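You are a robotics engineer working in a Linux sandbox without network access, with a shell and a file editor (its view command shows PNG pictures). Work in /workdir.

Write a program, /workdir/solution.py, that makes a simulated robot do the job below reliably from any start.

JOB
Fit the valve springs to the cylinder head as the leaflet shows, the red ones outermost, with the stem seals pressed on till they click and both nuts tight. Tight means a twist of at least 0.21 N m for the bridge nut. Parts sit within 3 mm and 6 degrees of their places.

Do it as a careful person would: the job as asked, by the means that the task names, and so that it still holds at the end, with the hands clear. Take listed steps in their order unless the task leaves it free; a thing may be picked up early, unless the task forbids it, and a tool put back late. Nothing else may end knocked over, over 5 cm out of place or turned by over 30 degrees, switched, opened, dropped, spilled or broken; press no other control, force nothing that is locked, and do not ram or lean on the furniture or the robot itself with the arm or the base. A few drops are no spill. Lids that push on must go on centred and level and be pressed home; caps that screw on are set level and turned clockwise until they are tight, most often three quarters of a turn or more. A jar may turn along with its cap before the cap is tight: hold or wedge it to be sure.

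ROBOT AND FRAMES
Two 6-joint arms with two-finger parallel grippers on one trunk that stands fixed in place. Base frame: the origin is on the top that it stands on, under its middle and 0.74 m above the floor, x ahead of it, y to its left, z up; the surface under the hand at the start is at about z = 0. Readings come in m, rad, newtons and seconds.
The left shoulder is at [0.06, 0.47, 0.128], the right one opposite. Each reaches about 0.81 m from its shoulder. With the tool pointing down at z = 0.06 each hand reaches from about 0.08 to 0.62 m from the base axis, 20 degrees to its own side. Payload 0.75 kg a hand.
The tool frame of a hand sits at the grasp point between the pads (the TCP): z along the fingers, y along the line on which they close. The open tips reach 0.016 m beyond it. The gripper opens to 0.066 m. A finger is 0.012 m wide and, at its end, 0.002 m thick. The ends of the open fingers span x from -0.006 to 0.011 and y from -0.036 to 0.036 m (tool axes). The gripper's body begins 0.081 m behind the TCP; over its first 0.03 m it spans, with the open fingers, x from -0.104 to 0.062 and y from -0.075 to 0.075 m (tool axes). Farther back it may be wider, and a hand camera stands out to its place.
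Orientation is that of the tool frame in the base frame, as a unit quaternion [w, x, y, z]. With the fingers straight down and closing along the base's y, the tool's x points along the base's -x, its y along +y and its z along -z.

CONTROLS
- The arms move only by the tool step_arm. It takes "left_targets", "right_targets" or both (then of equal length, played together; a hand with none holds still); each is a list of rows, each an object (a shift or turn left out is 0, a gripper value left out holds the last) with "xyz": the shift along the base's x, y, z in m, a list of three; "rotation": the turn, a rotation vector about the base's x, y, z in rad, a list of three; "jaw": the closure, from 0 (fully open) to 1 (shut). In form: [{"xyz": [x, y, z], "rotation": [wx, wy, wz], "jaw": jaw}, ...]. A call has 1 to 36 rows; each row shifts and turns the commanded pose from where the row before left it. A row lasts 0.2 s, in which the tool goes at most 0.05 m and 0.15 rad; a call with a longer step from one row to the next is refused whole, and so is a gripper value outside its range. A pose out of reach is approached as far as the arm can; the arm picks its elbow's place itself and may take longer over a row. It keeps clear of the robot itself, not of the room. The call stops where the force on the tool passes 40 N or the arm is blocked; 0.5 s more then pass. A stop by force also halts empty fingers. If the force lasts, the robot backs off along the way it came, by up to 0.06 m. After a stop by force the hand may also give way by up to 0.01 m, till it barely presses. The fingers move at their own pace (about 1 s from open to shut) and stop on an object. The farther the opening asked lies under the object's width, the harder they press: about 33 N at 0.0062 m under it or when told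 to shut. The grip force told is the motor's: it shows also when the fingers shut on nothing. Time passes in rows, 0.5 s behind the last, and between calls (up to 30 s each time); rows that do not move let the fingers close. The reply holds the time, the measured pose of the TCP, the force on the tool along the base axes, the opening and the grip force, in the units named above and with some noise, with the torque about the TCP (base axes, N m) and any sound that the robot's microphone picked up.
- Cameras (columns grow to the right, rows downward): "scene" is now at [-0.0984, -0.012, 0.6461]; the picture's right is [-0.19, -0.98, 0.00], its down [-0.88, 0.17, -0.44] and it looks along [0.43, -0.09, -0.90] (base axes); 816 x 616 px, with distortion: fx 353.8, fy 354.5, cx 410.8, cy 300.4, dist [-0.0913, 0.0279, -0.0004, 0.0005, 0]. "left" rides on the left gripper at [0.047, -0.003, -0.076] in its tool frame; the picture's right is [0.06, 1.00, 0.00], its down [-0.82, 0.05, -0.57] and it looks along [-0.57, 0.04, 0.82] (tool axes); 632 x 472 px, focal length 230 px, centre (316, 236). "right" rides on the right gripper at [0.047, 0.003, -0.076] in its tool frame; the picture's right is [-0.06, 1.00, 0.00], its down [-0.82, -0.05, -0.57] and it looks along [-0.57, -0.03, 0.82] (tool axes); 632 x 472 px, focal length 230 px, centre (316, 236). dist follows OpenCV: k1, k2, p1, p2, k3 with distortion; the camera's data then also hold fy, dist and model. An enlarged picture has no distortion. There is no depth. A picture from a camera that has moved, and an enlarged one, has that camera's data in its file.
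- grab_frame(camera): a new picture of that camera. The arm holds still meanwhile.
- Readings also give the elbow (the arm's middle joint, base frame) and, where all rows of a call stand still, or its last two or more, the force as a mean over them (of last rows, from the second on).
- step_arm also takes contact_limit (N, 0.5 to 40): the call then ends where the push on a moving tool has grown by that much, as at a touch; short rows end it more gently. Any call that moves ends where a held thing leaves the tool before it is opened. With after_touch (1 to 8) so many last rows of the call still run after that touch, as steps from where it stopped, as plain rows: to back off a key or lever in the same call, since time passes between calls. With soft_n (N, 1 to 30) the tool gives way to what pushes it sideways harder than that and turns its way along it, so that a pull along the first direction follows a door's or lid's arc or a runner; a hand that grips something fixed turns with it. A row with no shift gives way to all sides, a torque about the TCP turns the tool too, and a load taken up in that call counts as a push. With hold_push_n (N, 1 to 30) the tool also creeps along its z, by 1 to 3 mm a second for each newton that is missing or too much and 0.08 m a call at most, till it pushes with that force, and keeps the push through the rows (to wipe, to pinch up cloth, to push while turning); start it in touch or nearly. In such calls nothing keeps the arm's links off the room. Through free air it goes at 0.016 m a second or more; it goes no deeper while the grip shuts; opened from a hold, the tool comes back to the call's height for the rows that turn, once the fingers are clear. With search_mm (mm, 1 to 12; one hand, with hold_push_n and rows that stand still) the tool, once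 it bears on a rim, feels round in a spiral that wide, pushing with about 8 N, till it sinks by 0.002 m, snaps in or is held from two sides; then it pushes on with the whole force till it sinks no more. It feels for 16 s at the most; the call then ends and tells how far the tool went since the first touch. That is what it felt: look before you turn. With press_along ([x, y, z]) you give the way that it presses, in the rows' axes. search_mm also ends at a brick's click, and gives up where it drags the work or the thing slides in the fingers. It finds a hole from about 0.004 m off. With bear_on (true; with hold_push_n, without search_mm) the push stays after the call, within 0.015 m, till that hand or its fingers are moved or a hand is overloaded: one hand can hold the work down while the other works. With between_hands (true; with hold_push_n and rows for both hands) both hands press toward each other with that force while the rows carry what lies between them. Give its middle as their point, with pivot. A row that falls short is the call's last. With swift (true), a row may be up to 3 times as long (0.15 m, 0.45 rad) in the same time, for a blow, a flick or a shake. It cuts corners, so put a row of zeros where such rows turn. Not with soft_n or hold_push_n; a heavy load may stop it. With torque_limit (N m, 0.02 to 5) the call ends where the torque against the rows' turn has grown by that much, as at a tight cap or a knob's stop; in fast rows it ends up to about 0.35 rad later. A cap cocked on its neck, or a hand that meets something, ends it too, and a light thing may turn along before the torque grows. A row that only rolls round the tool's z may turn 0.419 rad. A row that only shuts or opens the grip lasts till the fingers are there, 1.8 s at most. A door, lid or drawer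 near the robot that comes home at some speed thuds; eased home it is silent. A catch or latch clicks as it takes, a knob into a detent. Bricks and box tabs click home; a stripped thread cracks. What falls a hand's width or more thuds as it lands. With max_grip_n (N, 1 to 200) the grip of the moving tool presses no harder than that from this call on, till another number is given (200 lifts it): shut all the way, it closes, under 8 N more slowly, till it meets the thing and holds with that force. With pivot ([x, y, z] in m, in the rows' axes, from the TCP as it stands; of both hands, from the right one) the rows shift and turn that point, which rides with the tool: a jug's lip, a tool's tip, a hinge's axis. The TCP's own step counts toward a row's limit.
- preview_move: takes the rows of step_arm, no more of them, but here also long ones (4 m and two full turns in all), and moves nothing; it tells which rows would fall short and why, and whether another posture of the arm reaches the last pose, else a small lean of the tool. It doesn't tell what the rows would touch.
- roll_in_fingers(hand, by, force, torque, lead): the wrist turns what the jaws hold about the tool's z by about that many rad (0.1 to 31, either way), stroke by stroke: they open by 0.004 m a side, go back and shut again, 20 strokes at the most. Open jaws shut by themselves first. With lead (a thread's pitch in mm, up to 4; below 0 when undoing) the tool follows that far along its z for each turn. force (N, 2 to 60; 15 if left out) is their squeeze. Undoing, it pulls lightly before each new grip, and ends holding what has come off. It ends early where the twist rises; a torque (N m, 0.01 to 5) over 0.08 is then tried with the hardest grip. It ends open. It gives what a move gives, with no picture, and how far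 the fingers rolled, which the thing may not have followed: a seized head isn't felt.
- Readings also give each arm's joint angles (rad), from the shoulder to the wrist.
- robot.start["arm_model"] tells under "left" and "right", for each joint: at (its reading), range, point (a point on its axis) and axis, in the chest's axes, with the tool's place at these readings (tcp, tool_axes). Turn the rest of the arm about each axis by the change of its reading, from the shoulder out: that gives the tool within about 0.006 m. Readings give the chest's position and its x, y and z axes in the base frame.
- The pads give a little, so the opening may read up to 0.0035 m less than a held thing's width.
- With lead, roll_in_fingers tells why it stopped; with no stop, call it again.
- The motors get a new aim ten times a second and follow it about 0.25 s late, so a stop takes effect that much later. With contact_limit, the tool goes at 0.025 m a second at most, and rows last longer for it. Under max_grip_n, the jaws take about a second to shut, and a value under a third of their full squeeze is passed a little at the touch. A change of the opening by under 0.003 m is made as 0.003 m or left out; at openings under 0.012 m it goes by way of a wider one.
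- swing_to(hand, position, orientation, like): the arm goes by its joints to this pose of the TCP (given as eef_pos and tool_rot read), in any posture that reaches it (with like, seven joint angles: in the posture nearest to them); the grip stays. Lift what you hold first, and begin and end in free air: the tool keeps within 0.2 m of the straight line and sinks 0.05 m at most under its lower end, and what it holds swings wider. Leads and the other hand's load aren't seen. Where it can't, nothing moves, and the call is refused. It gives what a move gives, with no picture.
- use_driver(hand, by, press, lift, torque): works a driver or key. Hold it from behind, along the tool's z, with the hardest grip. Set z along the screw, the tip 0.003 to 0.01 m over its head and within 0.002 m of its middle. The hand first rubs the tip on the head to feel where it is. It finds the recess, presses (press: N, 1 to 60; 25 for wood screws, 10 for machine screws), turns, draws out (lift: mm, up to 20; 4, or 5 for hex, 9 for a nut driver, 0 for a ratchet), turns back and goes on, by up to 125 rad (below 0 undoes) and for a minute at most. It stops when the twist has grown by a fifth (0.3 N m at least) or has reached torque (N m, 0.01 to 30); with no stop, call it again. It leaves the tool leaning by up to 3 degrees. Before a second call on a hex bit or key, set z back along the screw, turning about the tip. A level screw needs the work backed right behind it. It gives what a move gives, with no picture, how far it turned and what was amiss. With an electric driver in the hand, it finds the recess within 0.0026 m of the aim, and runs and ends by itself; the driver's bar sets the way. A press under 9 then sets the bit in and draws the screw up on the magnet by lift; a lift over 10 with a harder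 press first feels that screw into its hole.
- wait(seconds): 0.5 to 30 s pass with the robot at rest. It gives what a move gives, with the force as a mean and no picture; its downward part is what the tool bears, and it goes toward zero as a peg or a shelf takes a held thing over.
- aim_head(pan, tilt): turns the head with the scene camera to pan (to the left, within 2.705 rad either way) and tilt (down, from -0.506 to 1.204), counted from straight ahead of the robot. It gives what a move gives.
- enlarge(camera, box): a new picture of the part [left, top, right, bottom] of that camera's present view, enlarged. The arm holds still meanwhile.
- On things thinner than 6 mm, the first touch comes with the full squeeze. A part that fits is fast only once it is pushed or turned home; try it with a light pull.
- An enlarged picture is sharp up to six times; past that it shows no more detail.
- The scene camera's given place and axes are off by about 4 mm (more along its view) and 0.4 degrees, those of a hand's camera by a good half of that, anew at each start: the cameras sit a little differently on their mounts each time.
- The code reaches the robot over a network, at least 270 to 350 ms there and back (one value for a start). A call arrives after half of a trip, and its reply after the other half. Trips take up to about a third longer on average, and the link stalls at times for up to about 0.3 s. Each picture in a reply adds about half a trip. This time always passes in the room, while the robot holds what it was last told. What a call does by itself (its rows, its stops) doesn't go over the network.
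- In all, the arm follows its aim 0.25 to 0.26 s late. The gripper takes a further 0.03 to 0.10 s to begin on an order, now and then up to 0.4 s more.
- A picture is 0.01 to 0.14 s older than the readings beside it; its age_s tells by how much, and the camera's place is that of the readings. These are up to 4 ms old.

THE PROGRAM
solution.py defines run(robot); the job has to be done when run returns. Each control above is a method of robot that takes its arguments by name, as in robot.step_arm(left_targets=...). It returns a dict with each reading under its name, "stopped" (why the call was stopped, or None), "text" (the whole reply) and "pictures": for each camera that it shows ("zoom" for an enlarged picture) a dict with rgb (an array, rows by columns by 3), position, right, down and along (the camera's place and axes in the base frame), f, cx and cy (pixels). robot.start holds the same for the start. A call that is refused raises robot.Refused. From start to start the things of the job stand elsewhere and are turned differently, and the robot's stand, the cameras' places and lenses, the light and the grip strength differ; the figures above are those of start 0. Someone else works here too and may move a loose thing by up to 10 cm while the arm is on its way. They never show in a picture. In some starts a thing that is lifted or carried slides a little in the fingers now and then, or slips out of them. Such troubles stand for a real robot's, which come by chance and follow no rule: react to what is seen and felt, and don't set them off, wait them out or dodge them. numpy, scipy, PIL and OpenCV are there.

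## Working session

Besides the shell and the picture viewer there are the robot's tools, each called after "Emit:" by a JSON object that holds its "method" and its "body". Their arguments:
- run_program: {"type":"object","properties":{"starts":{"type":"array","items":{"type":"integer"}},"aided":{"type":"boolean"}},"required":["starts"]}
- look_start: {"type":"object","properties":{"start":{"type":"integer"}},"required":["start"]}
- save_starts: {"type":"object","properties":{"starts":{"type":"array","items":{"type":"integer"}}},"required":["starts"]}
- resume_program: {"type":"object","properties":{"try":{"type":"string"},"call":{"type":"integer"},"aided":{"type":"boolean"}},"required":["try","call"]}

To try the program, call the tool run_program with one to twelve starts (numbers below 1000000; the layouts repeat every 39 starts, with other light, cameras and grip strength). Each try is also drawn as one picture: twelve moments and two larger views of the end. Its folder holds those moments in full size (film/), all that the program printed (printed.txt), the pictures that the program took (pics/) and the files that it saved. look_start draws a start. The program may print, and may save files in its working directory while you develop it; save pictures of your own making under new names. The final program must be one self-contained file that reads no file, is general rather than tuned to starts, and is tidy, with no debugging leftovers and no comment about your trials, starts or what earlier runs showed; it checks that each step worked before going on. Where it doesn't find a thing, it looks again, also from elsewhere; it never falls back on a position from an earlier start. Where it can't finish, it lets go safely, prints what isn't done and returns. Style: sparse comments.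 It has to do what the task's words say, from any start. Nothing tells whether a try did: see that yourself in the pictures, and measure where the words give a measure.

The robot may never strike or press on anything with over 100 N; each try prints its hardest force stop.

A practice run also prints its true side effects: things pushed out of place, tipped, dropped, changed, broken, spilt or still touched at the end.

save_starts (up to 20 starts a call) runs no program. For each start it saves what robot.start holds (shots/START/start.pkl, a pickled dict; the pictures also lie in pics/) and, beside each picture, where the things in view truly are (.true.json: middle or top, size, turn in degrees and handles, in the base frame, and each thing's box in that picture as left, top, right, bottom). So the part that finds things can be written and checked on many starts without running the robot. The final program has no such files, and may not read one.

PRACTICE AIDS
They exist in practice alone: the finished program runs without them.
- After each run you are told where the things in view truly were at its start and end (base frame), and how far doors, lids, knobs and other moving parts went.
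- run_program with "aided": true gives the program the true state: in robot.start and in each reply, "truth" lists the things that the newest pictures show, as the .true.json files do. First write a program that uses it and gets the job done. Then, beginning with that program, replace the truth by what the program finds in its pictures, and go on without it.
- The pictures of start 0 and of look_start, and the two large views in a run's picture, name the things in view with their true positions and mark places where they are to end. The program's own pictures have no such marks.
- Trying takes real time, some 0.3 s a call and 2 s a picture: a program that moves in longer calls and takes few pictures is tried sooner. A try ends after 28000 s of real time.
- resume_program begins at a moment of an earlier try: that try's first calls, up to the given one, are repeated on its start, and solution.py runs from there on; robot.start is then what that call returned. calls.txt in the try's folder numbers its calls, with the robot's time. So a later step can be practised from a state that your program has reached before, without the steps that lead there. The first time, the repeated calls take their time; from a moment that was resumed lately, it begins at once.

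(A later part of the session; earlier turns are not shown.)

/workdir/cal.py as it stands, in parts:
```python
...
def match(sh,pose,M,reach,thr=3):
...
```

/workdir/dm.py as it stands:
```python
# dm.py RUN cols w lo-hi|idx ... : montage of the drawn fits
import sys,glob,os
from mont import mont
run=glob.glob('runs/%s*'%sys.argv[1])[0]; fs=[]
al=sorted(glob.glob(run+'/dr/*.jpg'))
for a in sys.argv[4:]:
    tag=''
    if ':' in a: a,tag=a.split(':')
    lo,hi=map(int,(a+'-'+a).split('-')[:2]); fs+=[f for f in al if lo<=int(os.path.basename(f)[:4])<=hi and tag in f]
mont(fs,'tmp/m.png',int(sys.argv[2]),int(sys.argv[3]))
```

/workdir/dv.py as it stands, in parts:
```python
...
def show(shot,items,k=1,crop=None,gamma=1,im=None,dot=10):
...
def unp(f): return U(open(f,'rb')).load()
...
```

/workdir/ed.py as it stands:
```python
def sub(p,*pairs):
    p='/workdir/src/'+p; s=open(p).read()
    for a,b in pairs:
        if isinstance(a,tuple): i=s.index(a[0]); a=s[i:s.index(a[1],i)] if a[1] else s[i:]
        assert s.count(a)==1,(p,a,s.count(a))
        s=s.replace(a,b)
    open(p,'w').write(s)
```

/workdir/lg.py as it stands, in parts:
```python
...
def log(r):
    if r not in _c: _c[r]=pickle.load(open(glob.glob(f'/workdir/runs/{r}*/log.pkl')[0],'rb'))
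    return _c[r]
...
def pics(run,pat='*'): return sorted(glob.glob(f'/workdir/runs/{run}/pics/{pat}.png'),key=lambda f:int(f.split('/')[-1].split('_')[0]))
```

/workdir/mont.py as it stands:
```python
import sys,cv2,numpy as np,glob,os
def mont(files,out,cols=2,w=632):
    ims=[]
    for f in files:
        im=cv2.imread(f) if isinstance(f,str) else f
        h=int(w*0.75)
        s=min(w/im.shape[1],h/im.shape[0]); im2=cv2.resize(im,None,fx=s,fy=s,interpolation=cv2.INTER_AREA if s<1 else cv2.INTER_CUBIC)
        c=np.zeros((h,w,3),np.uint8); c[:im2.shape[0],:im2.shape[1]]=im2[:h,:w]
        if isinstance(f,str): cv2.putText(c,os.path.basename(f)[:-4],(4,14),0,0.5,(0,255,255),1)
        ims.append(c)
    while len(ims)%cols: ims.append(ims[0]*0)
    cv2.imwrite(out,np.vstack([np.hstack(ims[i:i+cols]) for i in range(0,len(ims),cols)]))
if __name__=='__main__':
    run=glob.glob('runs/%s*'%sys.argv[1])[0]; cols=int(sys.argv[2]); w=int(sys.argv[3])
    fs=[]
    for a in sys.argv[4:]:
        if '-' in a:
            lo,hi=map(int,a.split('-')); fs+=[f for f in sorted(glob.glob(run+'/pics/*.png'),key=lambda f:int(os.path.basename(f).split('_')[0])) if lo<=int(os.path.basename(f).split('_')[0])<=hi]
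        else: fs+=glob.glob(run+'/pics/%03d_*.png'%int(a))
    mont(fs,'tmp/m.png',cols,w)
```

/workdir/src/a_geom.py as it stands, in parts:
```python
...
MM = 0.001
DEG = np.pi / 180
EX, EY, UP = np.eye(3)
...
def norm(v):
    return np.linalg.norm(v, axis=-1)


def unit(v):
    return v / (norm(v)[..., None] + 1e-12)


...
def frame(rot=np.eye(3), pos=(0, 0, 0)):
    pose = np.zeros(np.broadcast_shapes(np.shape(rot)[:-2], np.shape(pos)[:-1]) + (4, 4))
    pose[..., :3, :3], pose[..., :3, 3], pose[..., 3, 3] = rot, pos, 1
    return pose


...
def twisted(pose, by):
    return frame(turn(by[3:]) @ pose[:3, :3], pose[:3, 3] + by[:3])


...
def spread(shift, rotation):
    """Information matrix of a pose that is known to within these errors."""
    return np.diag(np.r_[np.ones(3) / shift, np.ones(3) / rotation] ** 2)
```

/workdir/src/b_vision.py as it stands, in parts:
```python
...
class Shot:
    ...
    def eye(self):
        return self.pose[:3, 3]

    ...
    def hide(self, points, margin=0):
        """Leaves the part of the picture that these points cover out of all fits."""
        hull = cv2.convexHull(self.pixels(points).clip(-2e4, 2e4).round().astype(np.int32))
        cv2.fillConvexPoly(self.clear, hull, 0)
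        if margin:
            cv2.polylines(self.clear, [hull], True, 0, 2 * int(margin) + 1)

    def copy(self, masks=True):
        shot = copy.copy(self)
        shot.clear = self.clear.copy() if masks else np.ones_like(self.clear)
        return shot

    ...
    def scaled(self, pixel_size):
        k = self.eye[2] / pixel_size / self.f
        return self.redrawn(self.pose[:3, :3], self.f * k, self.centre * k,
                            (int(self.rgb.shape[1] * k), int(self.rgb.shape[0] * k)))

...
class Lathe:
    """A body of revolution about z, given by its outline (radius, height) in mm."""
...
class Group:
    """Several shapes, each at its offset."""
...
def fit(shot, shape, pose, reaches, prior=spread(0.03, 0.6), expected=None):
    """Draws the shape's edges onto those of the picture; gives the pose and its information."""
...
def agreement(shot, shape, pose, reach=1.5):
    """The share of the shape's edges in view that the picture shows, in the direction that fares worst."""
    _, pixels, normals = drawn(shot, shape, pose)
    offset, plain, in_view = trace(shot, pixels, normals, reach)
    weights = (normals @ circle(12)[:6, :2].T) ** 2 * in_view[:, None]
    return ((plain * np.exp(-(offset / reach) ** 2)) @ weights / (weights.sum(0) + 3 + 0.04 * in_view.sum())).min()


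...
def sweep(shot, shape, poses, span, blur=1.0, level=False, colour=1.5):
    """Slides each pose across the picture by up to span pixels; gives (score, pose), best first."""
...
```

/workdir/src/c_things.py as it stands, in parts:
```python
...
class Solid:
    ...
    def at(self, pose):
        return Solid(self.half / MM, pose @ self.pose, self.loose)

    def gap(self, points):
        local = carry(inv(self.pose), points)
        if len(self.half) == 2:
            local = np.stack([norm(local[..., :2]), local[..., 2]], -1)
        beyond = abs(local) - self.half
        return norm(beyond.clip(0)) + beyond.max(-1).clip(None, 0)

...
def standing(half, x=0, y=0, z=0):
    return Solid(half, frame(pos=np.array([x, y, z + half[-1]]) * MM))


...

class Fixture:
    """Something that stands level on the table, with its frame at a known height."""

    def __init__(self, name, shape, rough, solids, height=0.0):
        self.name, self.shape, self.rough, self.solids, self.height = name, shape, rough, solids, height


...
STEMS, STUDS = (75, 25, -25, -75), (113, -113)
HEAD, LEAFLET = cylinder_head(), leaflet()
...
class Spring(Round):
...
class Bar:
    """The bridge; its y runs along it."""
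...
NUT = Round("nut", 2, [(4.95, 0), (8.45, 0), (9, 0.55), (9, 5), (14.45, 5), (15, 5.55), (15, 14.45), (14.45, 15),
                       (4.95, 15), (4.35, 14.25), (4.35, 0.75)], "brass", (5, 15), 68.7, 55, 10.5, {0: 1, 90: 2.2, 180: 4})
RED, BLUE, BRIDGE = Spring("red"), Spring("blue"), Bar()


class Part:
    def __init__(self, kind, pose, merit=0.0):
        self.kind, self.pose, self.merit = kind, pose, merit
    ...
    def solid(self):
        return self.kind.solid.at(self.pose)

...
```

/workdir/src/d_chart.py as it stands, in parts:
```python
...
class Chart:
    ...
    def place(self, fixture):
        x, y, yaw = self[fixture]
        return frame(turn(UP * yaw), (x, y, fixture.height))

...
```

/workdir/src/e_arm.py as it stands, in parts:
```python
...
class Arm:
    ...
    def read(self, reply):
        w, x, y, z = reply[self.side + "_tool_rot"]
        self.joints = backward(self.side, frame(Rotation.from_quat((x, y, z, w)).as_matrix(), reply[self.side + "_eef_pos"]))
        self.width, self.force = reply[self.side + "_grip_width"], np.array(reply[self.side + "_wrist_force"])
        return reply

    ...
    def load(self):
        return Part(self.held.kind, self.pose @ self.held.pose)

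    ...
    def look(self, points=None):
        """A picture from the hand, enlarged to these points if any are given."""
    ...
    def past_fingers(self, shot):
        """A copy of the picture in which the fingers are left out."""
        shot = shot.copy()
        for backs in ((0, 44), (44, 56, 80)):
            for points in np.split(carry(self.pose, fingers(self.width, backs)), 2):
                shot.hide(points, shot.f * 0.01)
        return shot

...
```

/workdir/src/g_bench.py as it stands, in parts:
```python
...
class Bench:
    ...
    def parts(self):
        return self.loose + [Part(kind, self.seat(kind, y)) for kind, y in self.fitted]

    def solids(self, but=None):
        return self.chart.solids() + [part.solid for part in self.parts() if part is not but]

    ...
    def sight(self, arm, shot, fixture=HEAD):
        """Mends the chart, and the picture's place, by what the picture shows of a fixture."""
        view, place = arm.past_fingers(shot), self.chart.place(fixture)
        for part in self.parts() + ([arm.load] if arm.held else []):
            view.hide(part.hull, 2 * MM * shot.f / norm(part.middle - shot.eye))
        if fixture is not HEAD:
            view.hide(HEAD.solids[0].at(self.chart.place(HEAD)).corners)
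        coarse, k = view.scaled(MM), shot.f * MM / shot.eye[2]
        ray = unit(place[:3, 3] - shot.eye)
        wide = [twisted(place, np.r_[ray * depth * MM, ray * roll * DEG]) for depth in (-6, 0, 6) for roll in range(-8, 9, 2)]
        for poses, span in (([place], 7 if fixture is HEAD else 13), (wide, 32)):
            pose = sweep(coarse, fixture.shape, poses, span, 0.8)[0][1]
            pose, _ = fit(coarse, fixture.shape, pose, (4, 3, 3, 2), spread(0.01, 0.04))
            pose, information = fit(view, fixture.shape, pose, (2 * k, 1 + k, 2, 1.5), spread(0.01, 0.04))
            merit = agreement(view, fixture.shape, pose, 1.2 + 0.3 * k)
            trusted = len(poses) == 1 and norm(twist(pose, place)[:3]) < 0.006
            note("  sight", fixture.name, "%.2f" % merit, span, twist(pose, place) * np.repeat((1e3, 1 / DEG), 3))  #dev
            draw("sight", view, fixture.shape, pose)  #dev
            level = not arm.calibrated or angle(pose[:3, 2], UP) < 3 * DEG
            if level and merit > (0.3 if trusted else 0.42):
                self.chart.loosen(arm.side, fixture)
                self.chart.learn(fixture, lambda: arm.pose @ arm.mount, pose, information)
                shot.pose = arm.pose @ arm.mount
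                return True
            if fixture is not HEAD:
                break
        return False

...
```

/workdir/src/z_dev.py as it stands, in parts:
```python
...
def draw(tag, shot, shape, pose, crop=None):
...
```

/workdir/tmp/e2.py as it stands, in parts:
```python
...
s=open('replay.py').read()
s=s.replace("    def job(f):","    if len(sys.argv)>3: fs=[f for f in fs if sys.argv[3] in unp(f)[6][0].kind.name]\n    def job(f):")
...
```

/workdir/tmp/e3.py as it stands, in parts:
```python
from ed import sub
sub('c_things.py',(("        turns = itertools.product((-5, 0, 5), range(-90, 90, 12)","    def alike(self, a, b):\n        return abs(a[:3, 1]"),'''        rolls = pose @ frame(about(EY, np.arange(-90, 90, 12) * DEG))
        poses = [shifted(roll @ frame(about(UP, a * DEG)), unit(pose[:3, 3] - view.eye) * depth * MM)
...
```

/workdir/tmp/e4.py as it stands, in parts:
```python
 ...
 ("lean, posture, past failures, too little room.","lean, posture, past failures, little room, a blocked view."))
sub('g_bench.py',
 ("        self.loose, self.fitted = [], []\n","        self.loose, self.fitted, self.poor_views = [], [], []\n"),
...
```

View /workdir/tmp/m.png

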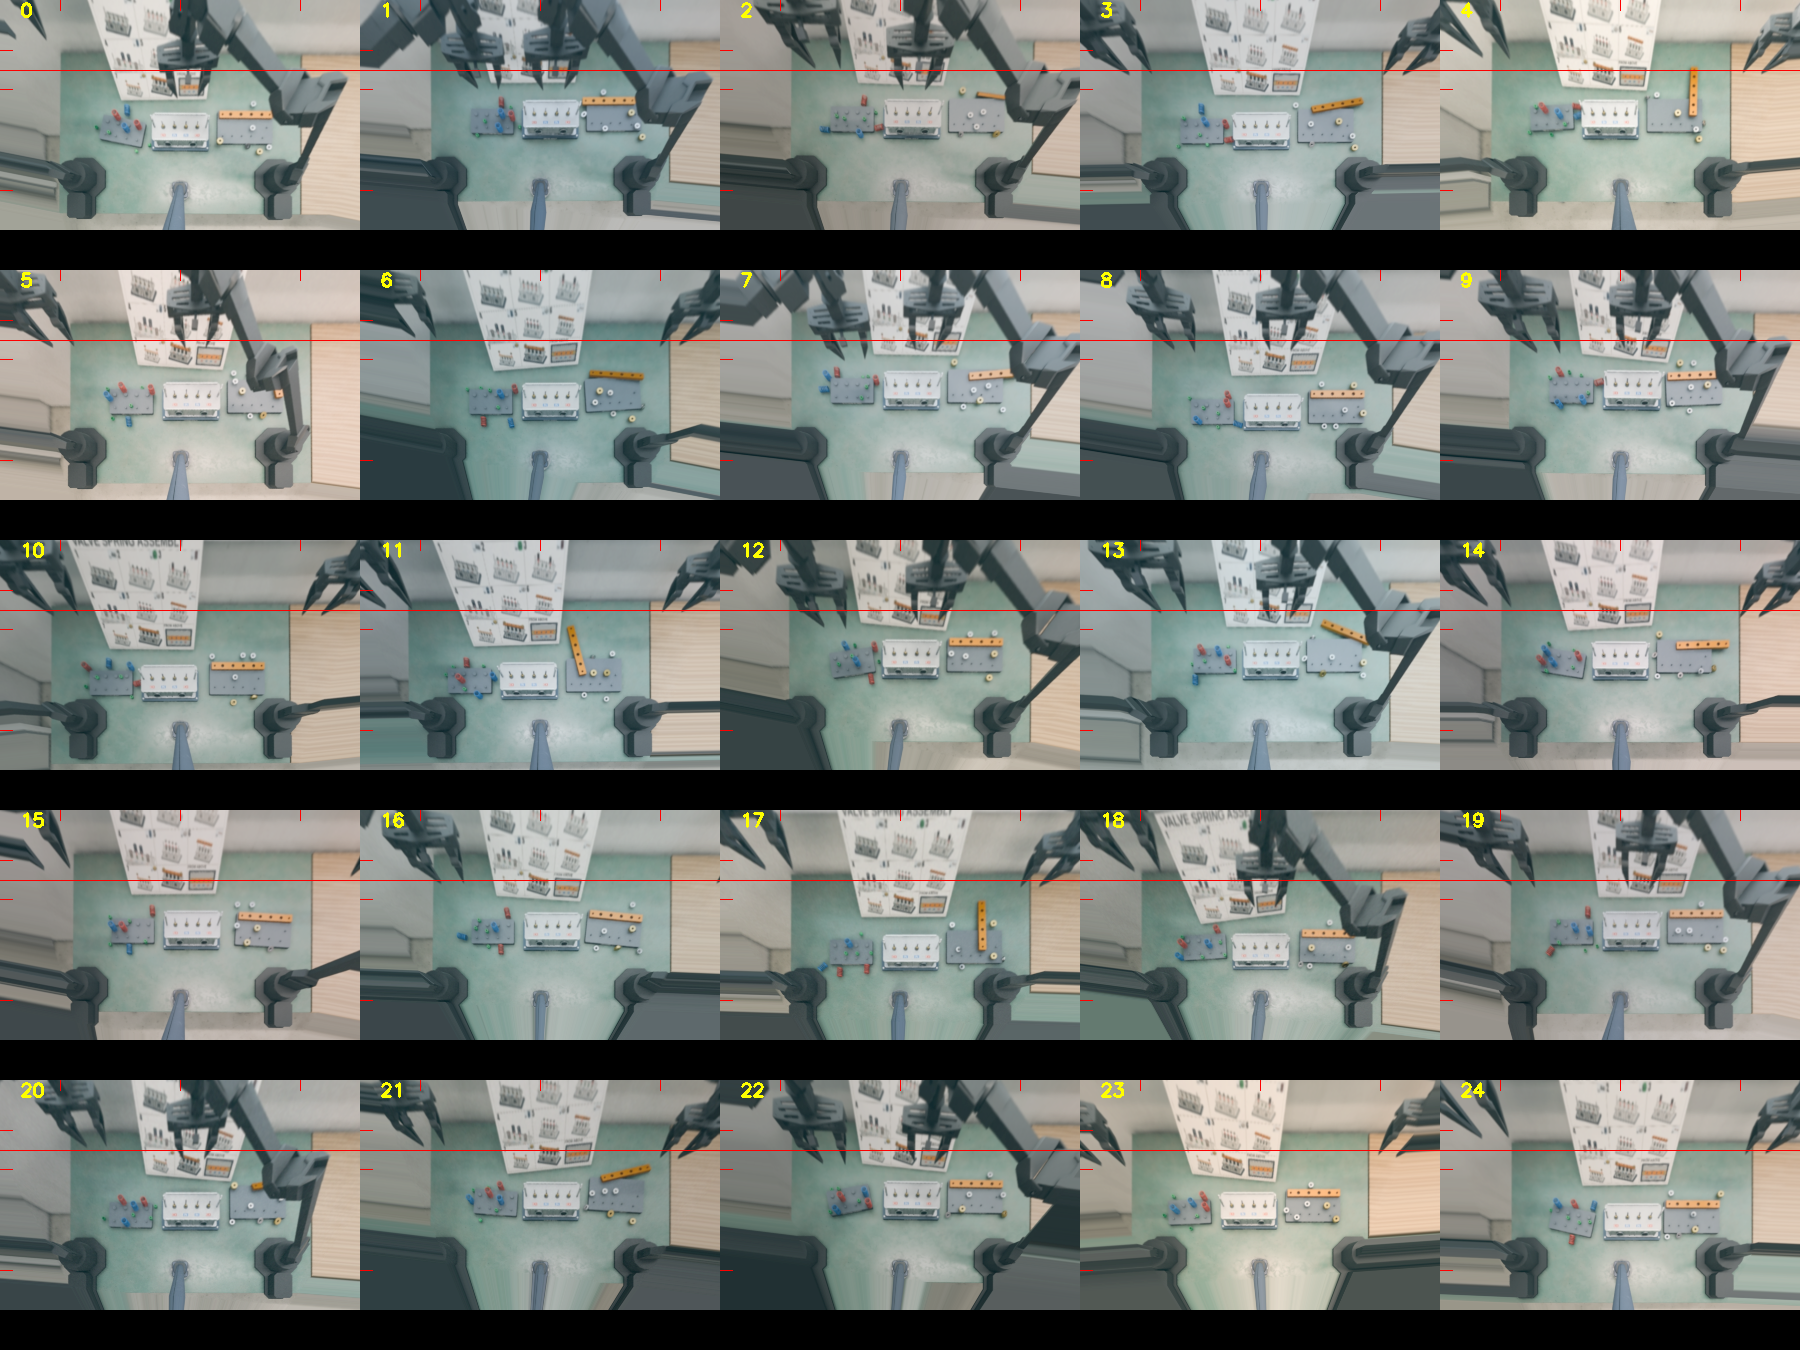

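```bash
cd /workdir && ./py dm.py 023_start29 4 400 654-682:part && cat ovb.py
```

```text
# overview benchmark: replays the first twelve scene zooms of runs and compares the search with the true places
from dv import *
import dv, multiprocessing as mp
def one(run):
    k=int(run.split('start')[1]); zs=[f for f in pics(run,'*zoom') if abs(load(f)['position'][2]-0.64)<0.08][:12]
    if len(zs)<12 or not os.path.exists('shots/%d'%k): return None
    class R:
        start=pickle.load(open('shots/%d/start.pkl'%k,'rb')); it=iter(zs)
        def aim_head(s,**k): pass
        def grab_frame(s,camera): return s.start
        def enlarge(s,**k): return {'pictures':{'zoom':load(next(s.it))}}
    dv.note=lambda *a:None
    b=Bench(R()); b.park=lambda arm:None; view=b.overview(); b.search(view,(BRIDGE,RED,BLUE,SEAL,NUT,RETAINER))
    T={}
    for f in glob.glob('shots/%d/pics/*.true.json'%k):
        j=json.load(open(f))
        for t in (j if isinstance(j,list) else j['things']): T[t['name'],tuple(np.round(t.get('centre',t.get('middle',[0,0,0])),3))]=t
    out=[]
    for kind in (BRIDGE,RED,BLUE,SEAL,NUT,RETAINER):
        tr=[np.array(c) for (n,c) in T if all(w in n for w in kind.name.split()) and (kind is BRIDGE)==(n=='spring bridge') and 'board' not in n]
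        ps=[p for p in b.loose if p.kind is kind]
        for p in ps: out.append((kind.name,p.merit,min([norm((p.middle-c)[:2]) for c in tr]+[1])*1e3,len(tr)==kind.count))
        out+=[(kind.name,0,999,True)]*(kind.count-len(ps))
    return run,out
if __name__=='__main__':
    runs=[r[5:] for g in sys.argv[1:] for r in sorted(glob.glob('runs/%s*'%g))]
    with mp.Pool(2) as P: R=[r for r in P.map(one,runs,1) if r]
    by={}
    for run,out in R:
        for n,m,e,full in out:
            if e>18: print(run,n,'%.2f'%m,'%.0f'%e,'' if full else '(truth incomplete)')
            else: by.setdefault(n,[]).append(m)
    for n,v in by.items(): print(n,len(v),np.percentile(v,(0,10,50)))
```

View /workdir/tmp/m.png

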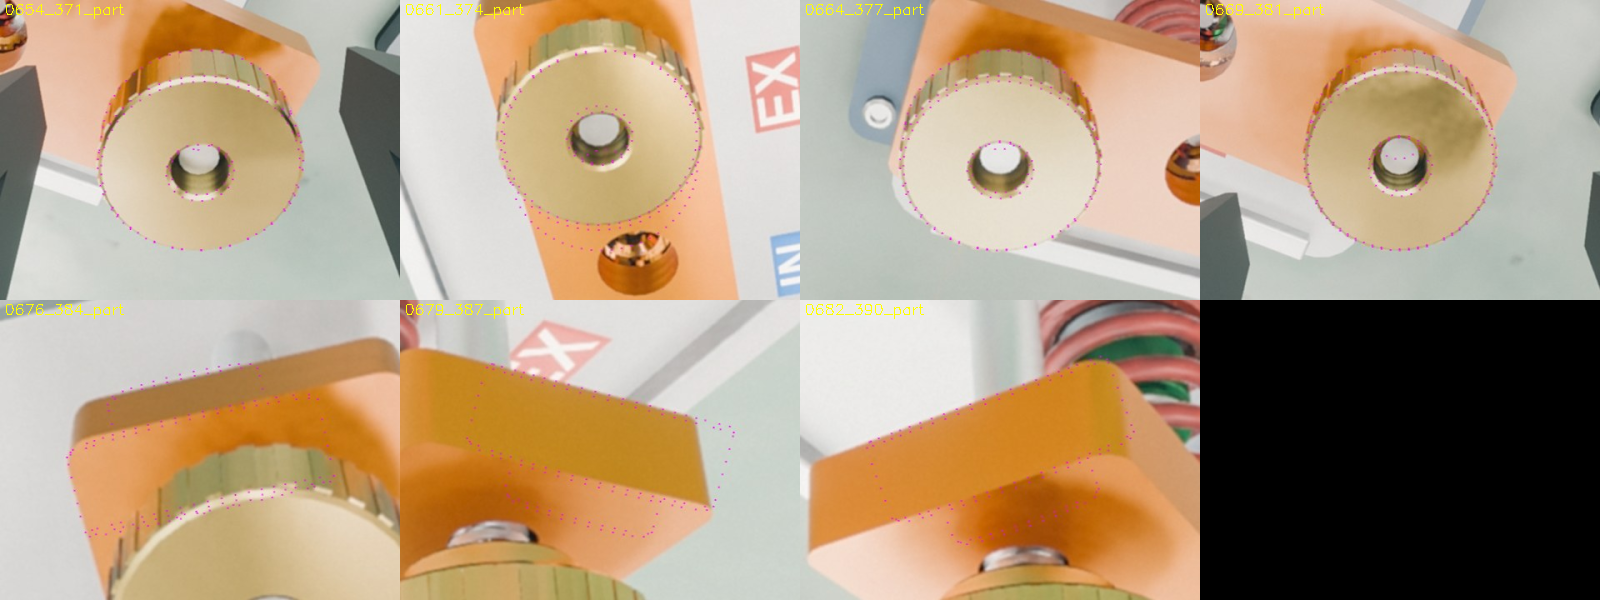

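```bash
cd /workdir && mkdir -p old/c6 && cp src/* old/c6/ && ./py - <<'E'
from ed import sub
sub('c_things.py',
('''class Fixture:
''','''class Behind:
    """Those edges of a shape that a solid does not hide."""

    def __init__(self, shape, solid):
        self.shape, self.solid = shape, solid

    def edges(self, eye):
        points, tangents = self.shape.edges(eye)
        free = self.solid.gap(np.linspace(points, eye, 50)).min(0) > MM
        return points[free], tangents[free]


class Fixture:
'''),
('''RED, BLUE, BRIDGE = Spring("red"), Spring("blue"), Bar()
''','''RED, BLUE, BRIDGE = Spring("red"), Spring("blue"), Bar()
STUD_END = Lathe([(0, 55), (3.9, 55), (3.9, 67.8), (3, 68.7), (0, 68.7)], gap=0.8 * MM)
BRIDGED = Group([(Behind(HEAD.rough, standing((17, 128, 27.5))), 0 * UP), (BRIDGE.shape, UP * BRIDGE.seat)]
                + [(STUD_END, EY * y * MM) for y in STUDS])
'''))
sub('g_bench.py',
(('''        view, place = arm.past_fingers(shot), self.chart.place(fixture)
''','''            trusted = len(poses)'''),'''        view, place = arm.past_fingers(shot), self.chart.place(fixture)
        bridged = fixture is HEAD and (BRIDGE, 0) in self.fitted
        shape, prior = BRIDGED if bridged else fixture.shape, spread(0.01, 0.04)
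        for part in self.parts() + ([arm.load] if arm.held else []):
            if part.kind is NUT or not bridged:
                view.hide(part.hull, 2 * MM * shot.f / norm(part.middle - shot.eye))
        if fixture is not HEAD:
            view.hide(HEAD.solids[0].at(self.chart.place(HEAD)).corners)
        coarse, k = view.scaled(MM), shot.f * MM / shot.eye[2]
        ray = unit(place[:3, 3] - shot.eye)
        wide = [twisted(place, np.r_[ray * depth * MM, ray * roll * DEG]) for depth in (-6, 0, 6) for roll in range(-8, 9, 2)]
        for poses, span in (([place], 7 if fixture is HEAD else 13), (wide, 32)):
            pose = sweep(coarse, shape, poses, span, 0.8)[0][1]
            pose, _ = fit(coarse, shape, pose, (4, 3, 3, 2), prior)
            pose, information = fit(view, shape, pose, (2 * k, 1 + k, 2, 1.5), prior)
            merit = agreement(view, shape, pose, 1.2 + 0.3 * k)
'''),
('draw("sight", view, fixture.shape, pose)','draw("sight", view, shape, pose)'))
E
sed -n '/def sight/,/return False/p' src/g_bench.py; cat ed.py; cat lg.py | head -30
```

```text
    def sight(self, arm, shot, fixture=HEAD):
        """Mends the chart, and the picture's place, by what the picture shows of a fixture."""
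        view, place = arm.past_fingers(shot), self.chart.place(fixture)
        bridged = fixture is HEAD and (BRIDGE, 0) in self.fitted
        shape, prior = BRIDGED if bridged else fixture.shape, spread(0.01, 0.04)
        for part in self.parts() + ([arm.load] if arm.held else []):
            if part.kind is NUT or not bridged:
                view.hide(part.hull, 2 * MM * shot.f / norm(part.middle - shot.eye))
        if fixture is not HEAD:
            view.hide(HEAD.solids[0].at(self.chart.place(HEAD)).corners)
        coarse, k = view.scaled(MM), shot.f * MM / shot.eye[2]
        ray = unit(place[:3, 3] - shot.eye)
        wide = [twisted(place, np.r_[ray * depth * MM, ray * roll * DEG]) for depth in (-6, 0, 6) for roll in range(-8, 9, 2)]
        for poses, span in (([place], 7 if fixture is HEAD else 13), (wide, 32)):
            pose = sweep(coarse, shape, poses, span, 0.8)[0][1]
            pose, _ = fit(coarse, shape, pose, (4, 3, 3, 2), prior)
            pose, information = fit(view, shape, pose, (2 * k, 1 + k, 2, 1.5), prior)
            merit = agreement(view, shape, pose, 1.2 + 0.3 * k)
            trusted = len(poses) == 1 and norm(twist(pose, place)[:3]) < 0.006
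            note("  sight", fixture.name, "%.2f" % merit, span, twist(pose, place) * np.repeat((1e3, 1 / DEG), 3))  #dev
            draw("sight", view, shape, pose)  #dev
            level = not arm.calibrated or angle(pose[:3, 2], UP) < 3 * DEG
            if level and merit > (0.3 if trusted else 0.42):
                self.chart.loosen(arm.side, fixture)
                self.chart.learn(fixture, lambda: arm.pose @ arm.mount, pose, information)
                shot.pose = arm.pose @ arm.mount
                return True
            if fixture is not HEAD:
                break
        return False
def sub(p,*pairs):
    p='/workdir/src/'+p; s=open(p).read()
    for a,b in pairs:
        if isinstance(a,tuple): i=s.index(a[0]); a=s[i:s.index(a[1],i)] if a[1] else s[i:]
        assert s.count(a)==1,(p,a,s.count(a))
        s=s.replace(a,b)
    open(p,'w').write(s)
import pickle,glob,sys,cv2
from mont import mont
_c={}
def log(r):
    if r not in _c: _c[r]=pickle.load(open(glob.glob(f'/workdir/runs/{r}*/log.pkl')[0],'rb'))
    return _c[r]
def pic(r,i): return list(log(r)[i][2]['pictures'].values())[0]
def bgr(r,i): return pic(r,i)['rgb'][...,::-1].copy()
import json,numpy as np
def load(f):
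    p=json.load(open(f[:-4]+'.json')); p={k:(np.array(v) if isinstance(v,list) else v) for k,v in p.items()}; p['rgb']=cv2.imread(f)[...,::-1].copy(); return p
def pics(run,pat='*'): return sorted(glob.glob(f'/workdir/runs/{run}/pics/{pat}.png'),key=lambda f:int(f.split('/')[-1].split('_')[0]))
```

```bash
cd /workdir && cat > sb.py <<'E'
# sb.py RUNGLOB : replays the head sightings made with the bridge on
from dv import *
import dv, re, multiprocessing as mp
def cases(run):
    L=open(run+'/log.txt').read().split('\n'); cps=[]; out=[]; on=False
    for l in L:
        m=re.match(r'\s*(\d+)\s+\d+ === checkpoint (\S+)',l)
        if m: cps.append((int(m[1]),m[2])); on=on or 'nut' in m[2]
        m=re.match(r'\s*(\d+)\s+\d+\s+sight head (\S+) 7',l)
        if m and on: out.append((int(m[1]),cps[-1][1],float(m[2])))
    return [(run,n,cp,old,next((c for k,c in cps if k>=n and 'hover_nut' in c),None)) for n,cp,old in out]
def one(c):
    run,n,cp,old,hov=c
    job=unp(run+'/cp_%s.pkl'%cp)[0]; calls=pickle.load(open(run+'/calls.pkl','rb')); r=calls[n-1][3]
    f=glob.glob(run+'/pics/%03d_*.png'%n)[0]; side=f[:-4].split('_')[-1]; arm=[a for a in job.arms if a.side==side][0]
    w=[x[3][side+'_grip_width'] for x in calls[:n] if side+'_grip_width' in x[3]][-1]; arm.width=w
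    if w<0.033 and not arm.held and hov: arm.held=[a for a in unp(run+'/cp_%s.pkl'%hov)[0].arms if a.held][0].held
    if w>0.033: arm.held=None
    class R:
        def grab_frame(s,camera): return {'pictures':{side:load(f)}}
    arm.robot=R(); shot=arm.look(); got=[]; notes=[]
    dv.note=lambda *a:notes.append(a); dv.draw=lambda tag,v,s,p:got.append((v,s,p))
    ok=job.sight(arm,shot)
    # the residual of the nearer stud's end under the mended chart
    view=got[-1][0].copy(); view.pose=shot.pose; pl=job.chart.place(HEAD)
    tip=min((pl@frame(pos=(0,y*MM,0)) for y in STUDS),key=lambda p:norm(p[:3,3]-shot.eye))
    p2,_=fit(view,STUD_END,tip,(4,3,2,1.5),np.diag(1/np.array([.003,.003,1e-4,1e-4,1e-4,1e-4])**2)); ag=agreement(view,STUD_END,p2)
    im=show(view,[(got[-1][1],pl)],1.5,gamma=0.8)
    return c,ok,notes,(p2-tip)[:3,3]*1e3,ag,arm.held is not None,im
if __name__=='__main__':
    C=[c for r in sorted(glob.glob('runs/%s*'%sys.argv[1])) for c in cases(r)]
    with mp.Pool(2) as P: R=P.map(one,C,2)
    ims=[]; T=[]
    for c,ok,notes,e,ag,held,im in R:
        tw=notes[-1][-1]
        if not ok or len(notes)>1 or float(notes[-1][2])<0.4 or len(sys.argv)>2:
            print(len(ims),c[0][5:],c[1],'old',c[3],ok,[(x[2],x[3]) for x in notes],tw.round(1),'tip',e[:2].round(1),'%.2f'%ag,held); ims.append(im)
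        T.append((float(notes[-1][2]),norm(tw[3:5]),norm(e) if ag>0.35 else np.nan))
    T=np.array(T); print(len(T),'merit',np.percentile(T[:,0],(0,10,50)),'tilt',np.percentile(T[:,1],(50,90,100)),'tip',np.nanpercentile(T[:,2],(50,90,100)),np.isfinite(T[:,2]).sum())
    if ims: mont(ims[:6],'tmp/m.png',3,620)
E
time ./py sb.py 023
```

```text
multiprocessing.pool.RemoteTraceback: 
"""
Traceback (most recent call last):
  File "/workdir/sb.py", line 15, in one
    f=glob.glob(run+'/pics/%03d_*.png'%n)[0]; side=f[:-4].split('_')[-1]; arm=[a for a in job.arms if a.side==side][0]
      ~~~~~~~~~~~~~~~~~~~~~~~~~~~~~~~~~~~^^^
IndexError: list index out of range
"""

The above exception was the direct cause of the following exception:

Traceback (most recent call last):
  File "/workdir/sb.py", line 32, in <module>
    with mp.Pool(2) as P: R=P.map(one,C,2)
                            ~~~~~^^^^^^^^^
IndexError: list index out of range

real	0m5.334s
user	0m8.476s
sys	0m0.606s
```

```bash
cd /workdir && for k in 13 16 29 3; do ls runs/023_start$k/pics | wc -l; ls runs/023_start$k/pics/*.png | sed 's/.*\///' | sort -n | tail -4 | tr '\n' ' '; grep "sight head" runs/023_start$k/log.txt | tail -3 | cut -c1-40; done; grep -n "grab_frame" runs/023_start13/calls.txt | tail -3; df -h /workdir | tail -1
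```

```text
640
920_zoom.png 926_zoom.png 932_zoom.png 938_zoom.png  815  1631   sight head 0.71 7 [-0.07 -0
 825  1656   sight head 0.65 7 [ 1.19 -0
 856  1714   sight head 0.68 7 [-0.15 -0
602
778_right.png 779_zoom.png 782_right.png 783_zoom.png  720  1423   sight head 0.55 7 [-0.05 -0
 724  1433   sight head 0.50 7 [ 1.08 -3
 724  1433   sight head 0.50 32 [ 1.08 -
672
861_zoom.png 862_zoom.png 863_zoom.png 864_zoom.png  675  1265   sight head 0.65 7 [ 0.82 -0
 678  1270   sight head 0.65 7 [-0.35  0
 681  1275   sight head 0.51 7 [-3.85 -1
540
771_zoom.png 780_zoom.png 789_right.png 790_zoom.png  702  1339   sight head 0.74 7 [-0.23 -0
 712  1364   sight head 0.71 7 [-0.72  0
 730  1399   sight head 0.64 7 [-0.49  0
815:815 1631.0 s grab_frame
825:825 1656.4 s grab_frame
856:856 1714.5 s grab_frame
/dev/vda        252G  8.5G   73G  11% /
```

```bash
cd /workdir && ./py - <<'E'
import re
s=open('sb.py').read()
s=s.replace("f=glob.glob(run+'/pics/%03d_*.png'%n)[0];","f=pics(run[5:])[3:][sum(x[1] in ('grab_frame','enlarge') for x in calls[:n])-1];")
open('sb.py','w').write(s)
import pickle
from lg import *
calls=pickle.load(open('runs/023_start13/calls.pkl','rb'))
print(sum(x[1] in ('grab_frame','enlarge') for x in calls),len(pics('023_start13')))
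E
time ./py sb.py 023
```

```text
317 320
0 023_start13 659 old 0.68 False [('0.26', 7), ('0.26', 32)] [-0.9  0.5 -3.   0.7  0.2  0. ] tip [0.5 0.5] 0.03 False
1 023_start13 688 old 0.69 True [('0.37', 7)] [ 0.3  0.7 -0.   0.4 -0.7  0.1] tip [0.1 0.2] 0.21 False
2 023_start16 493 old 0.27 True [('0.31', 7)] [-1.2  0.2  5.2 -0.   1.2  0.1] tip [0. 0.] 0.00 True
3 023_start16 535 old 0.61 False [('0.24', 7), ('0.24', 32)] [-0.2  0.5  0.6 -0.2 -0.2 -0. ] tip [-0.   0.5] 0.17 False
4 023_start16 564 old 0.58 True [('0.34', 7)] [-0.2 -0.   0.5  0.1 -0.2  0.1] tip [0.3 1.2] 0.18 False
5 023_start21 570 old 0.69 False [('0.26', 7), ('0.26', 32)] [-0.6  0.7 -1.5  0.3 -0.  -0. ] tip [0.7 0.2] 0.03 False
6 023_start29 501 old 0.01 True [('0.33', 7)] [-2.1 -0.1 -0.9 -0.5  0.1 -0.4] tip [-0.5 -0.2] 0.24 True
7 023_start29 519 old 0.66 True [('0.36', 7)] [-1.2 -0.2 -3.7  0.6  0.2  0.1] tip [-0.8 -0. ] 0.39 True
8 023_start29 535 old 0.62 True [('0.36', 7)] [ 0.   0.5 -3.   0.9  0.2  0.2] tip [-0.1 -1.4] 0.31 False
9 023_start3 546 old 0.64 False [('0.25', 7), ('0.25', 32)] [-0.7 -0.5  1.1 -0.6  0.5 -0.3] tip [1.3 1.5] 0.08 False
10 023_start30 536 old 0.17 False [('0.10', 7), ('0.10', 32)] [-3.1 -4.6  2.4  0.2 -0.5 -0.2] tip [0. 0.] 0.00 False
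11 023_start30 547 old 0.29 True [('0.36', 7)] [-2.5 -2.  -0.1 -0.5  2.1 -0.5] tip [ 0.9 -0.8] 0.24 True
12 023_start30 635 old 0.23 True [('0.35', 7)] [ 1.4  1.  -2.5  0.7 -0.3  0.6] tip [-1.2 -0.9] 0.19 False
13 023_start31 548 old 0.66 True [('0.35', 7)] [-0.  -0.1  0.4  0.4 -0.5  0.1] tip [0.4 1. ] 0.20 False
123 merit [0.1   0.362 0.56 ] tilt [0.485 0.9   2.149] tip [0.69  2.098 2.664] 14
real	0m14.404s
user	0m25.524s
sys	0m1.622s
```

View /workdir/tmp/m.png

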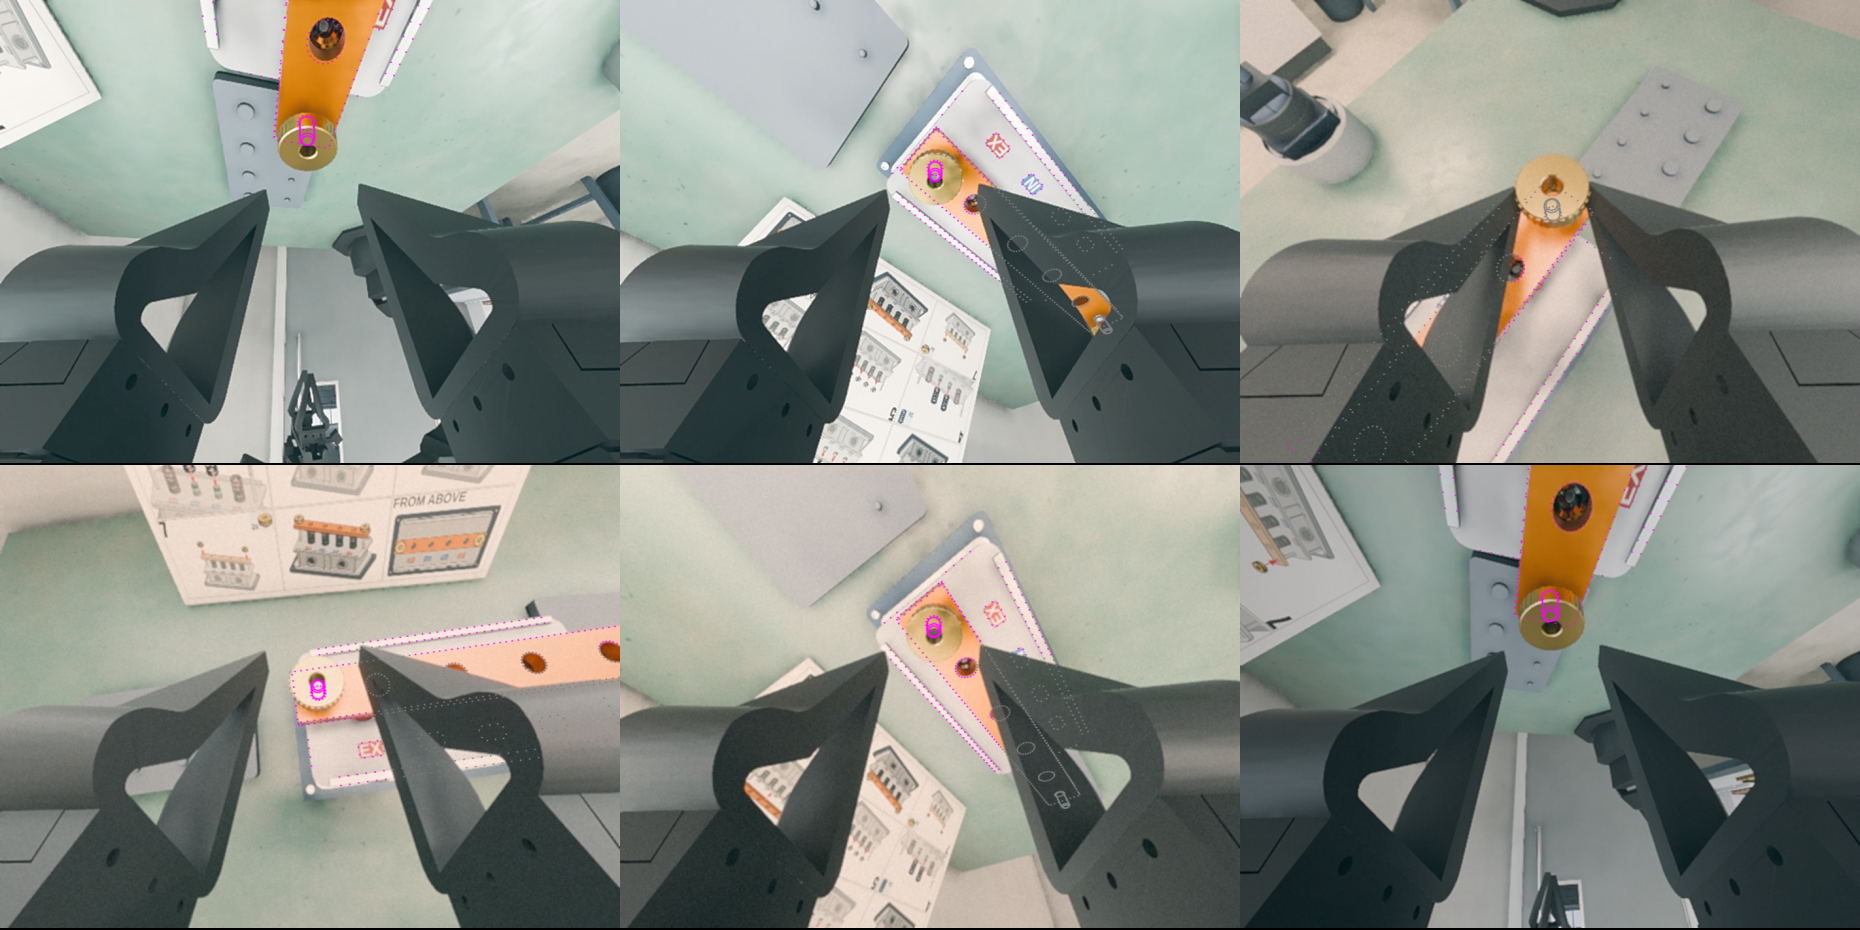

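```bash
cd /workdir && ./py - <<'E'
from sb import *
C=[c for r in sorted(glob.glob('runs/023*')) for c in cases(r)]
def job(c):
    c,ok,notes,e,ag,held,im=one(c)
    if not held or ag<0.2: return None
    m=(im[...,0]>240)&(im[...,1]<30)&(im[...,2]>240); d=cv2.GaussianBlur(m.astype('f4'),(0,0),10); v,u=np.unravel_index(d.argmax(),d.shape)
    return c,notes[-1][2],e,ag,cv2.resize(cv2.getRectSubPix(im,(200,150),(float(u),float(v))),None,fx=2,fy=2,interpolation=cv2.INTER_CUBIC)
R=[r for r in map(job,C) if r]
for r in R: print(r[0][0][5:],r[0][1],r[1],r[2][:2].round(1),'%.2f'%r[3])
mont([r[4] for r in R][:20],'tmp/m.png',5,360)
E
```

```text
023_start13 628 0.41 [-0.4 -0.6] 0.27
023_start13 646 0.45 [-0.  -0.4] 0.38
023_start13 649 0.51 [ 0.3 -1.8] 0.61
023_start21 537 0.50 [-0.7 -1. ] 0.32
023_start21 555 0.48 [ 0.1 -0.8] 0.32
023_start21 559 0.59 [ 0.3 -0.7] 0.61
023_start29 501 0.33 [-0.5 -0.2] 0.24
023_start29 519 0.36 [-0.8 -0. ] 0.39
023_start29 523 0.42 [ 0. -2.] 0.31
023_start29 531 0.57 [ 0.5 -1.1] 0.56
023_start29 560 0.57 [ 0.4 -2.6] 0.39
023_start3 523 0.58 [-0.2 -0.6] 0.53
023_start3 527 0.59 [-0.1 -0.5] 0.61
023_start3 533 0.60 [ 0.1 -0.5] 0.63
023_start30 547 0.36 [ 0.9 -0.8] 0.24
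023_start30 565 0.54 [0.3 0.8] 0.32
023_start30 568 0.53 [-1.7 -0.5] 0.27
023_start30 586 0.42 [ 0.8 -0.5] 0.26
023_start30 604 0.43 [0.3 0.5] 0.32
023_start30 622 0.46 [0.5 1.3] 0.29
023_start30 625 0.48 [-1.2 -0.7] 0.23
023_start30 631 0.49 [-1.7 -1.4] 0.44
023_start30 650 0.68 [ 0.2 -1.1] 0.54
```

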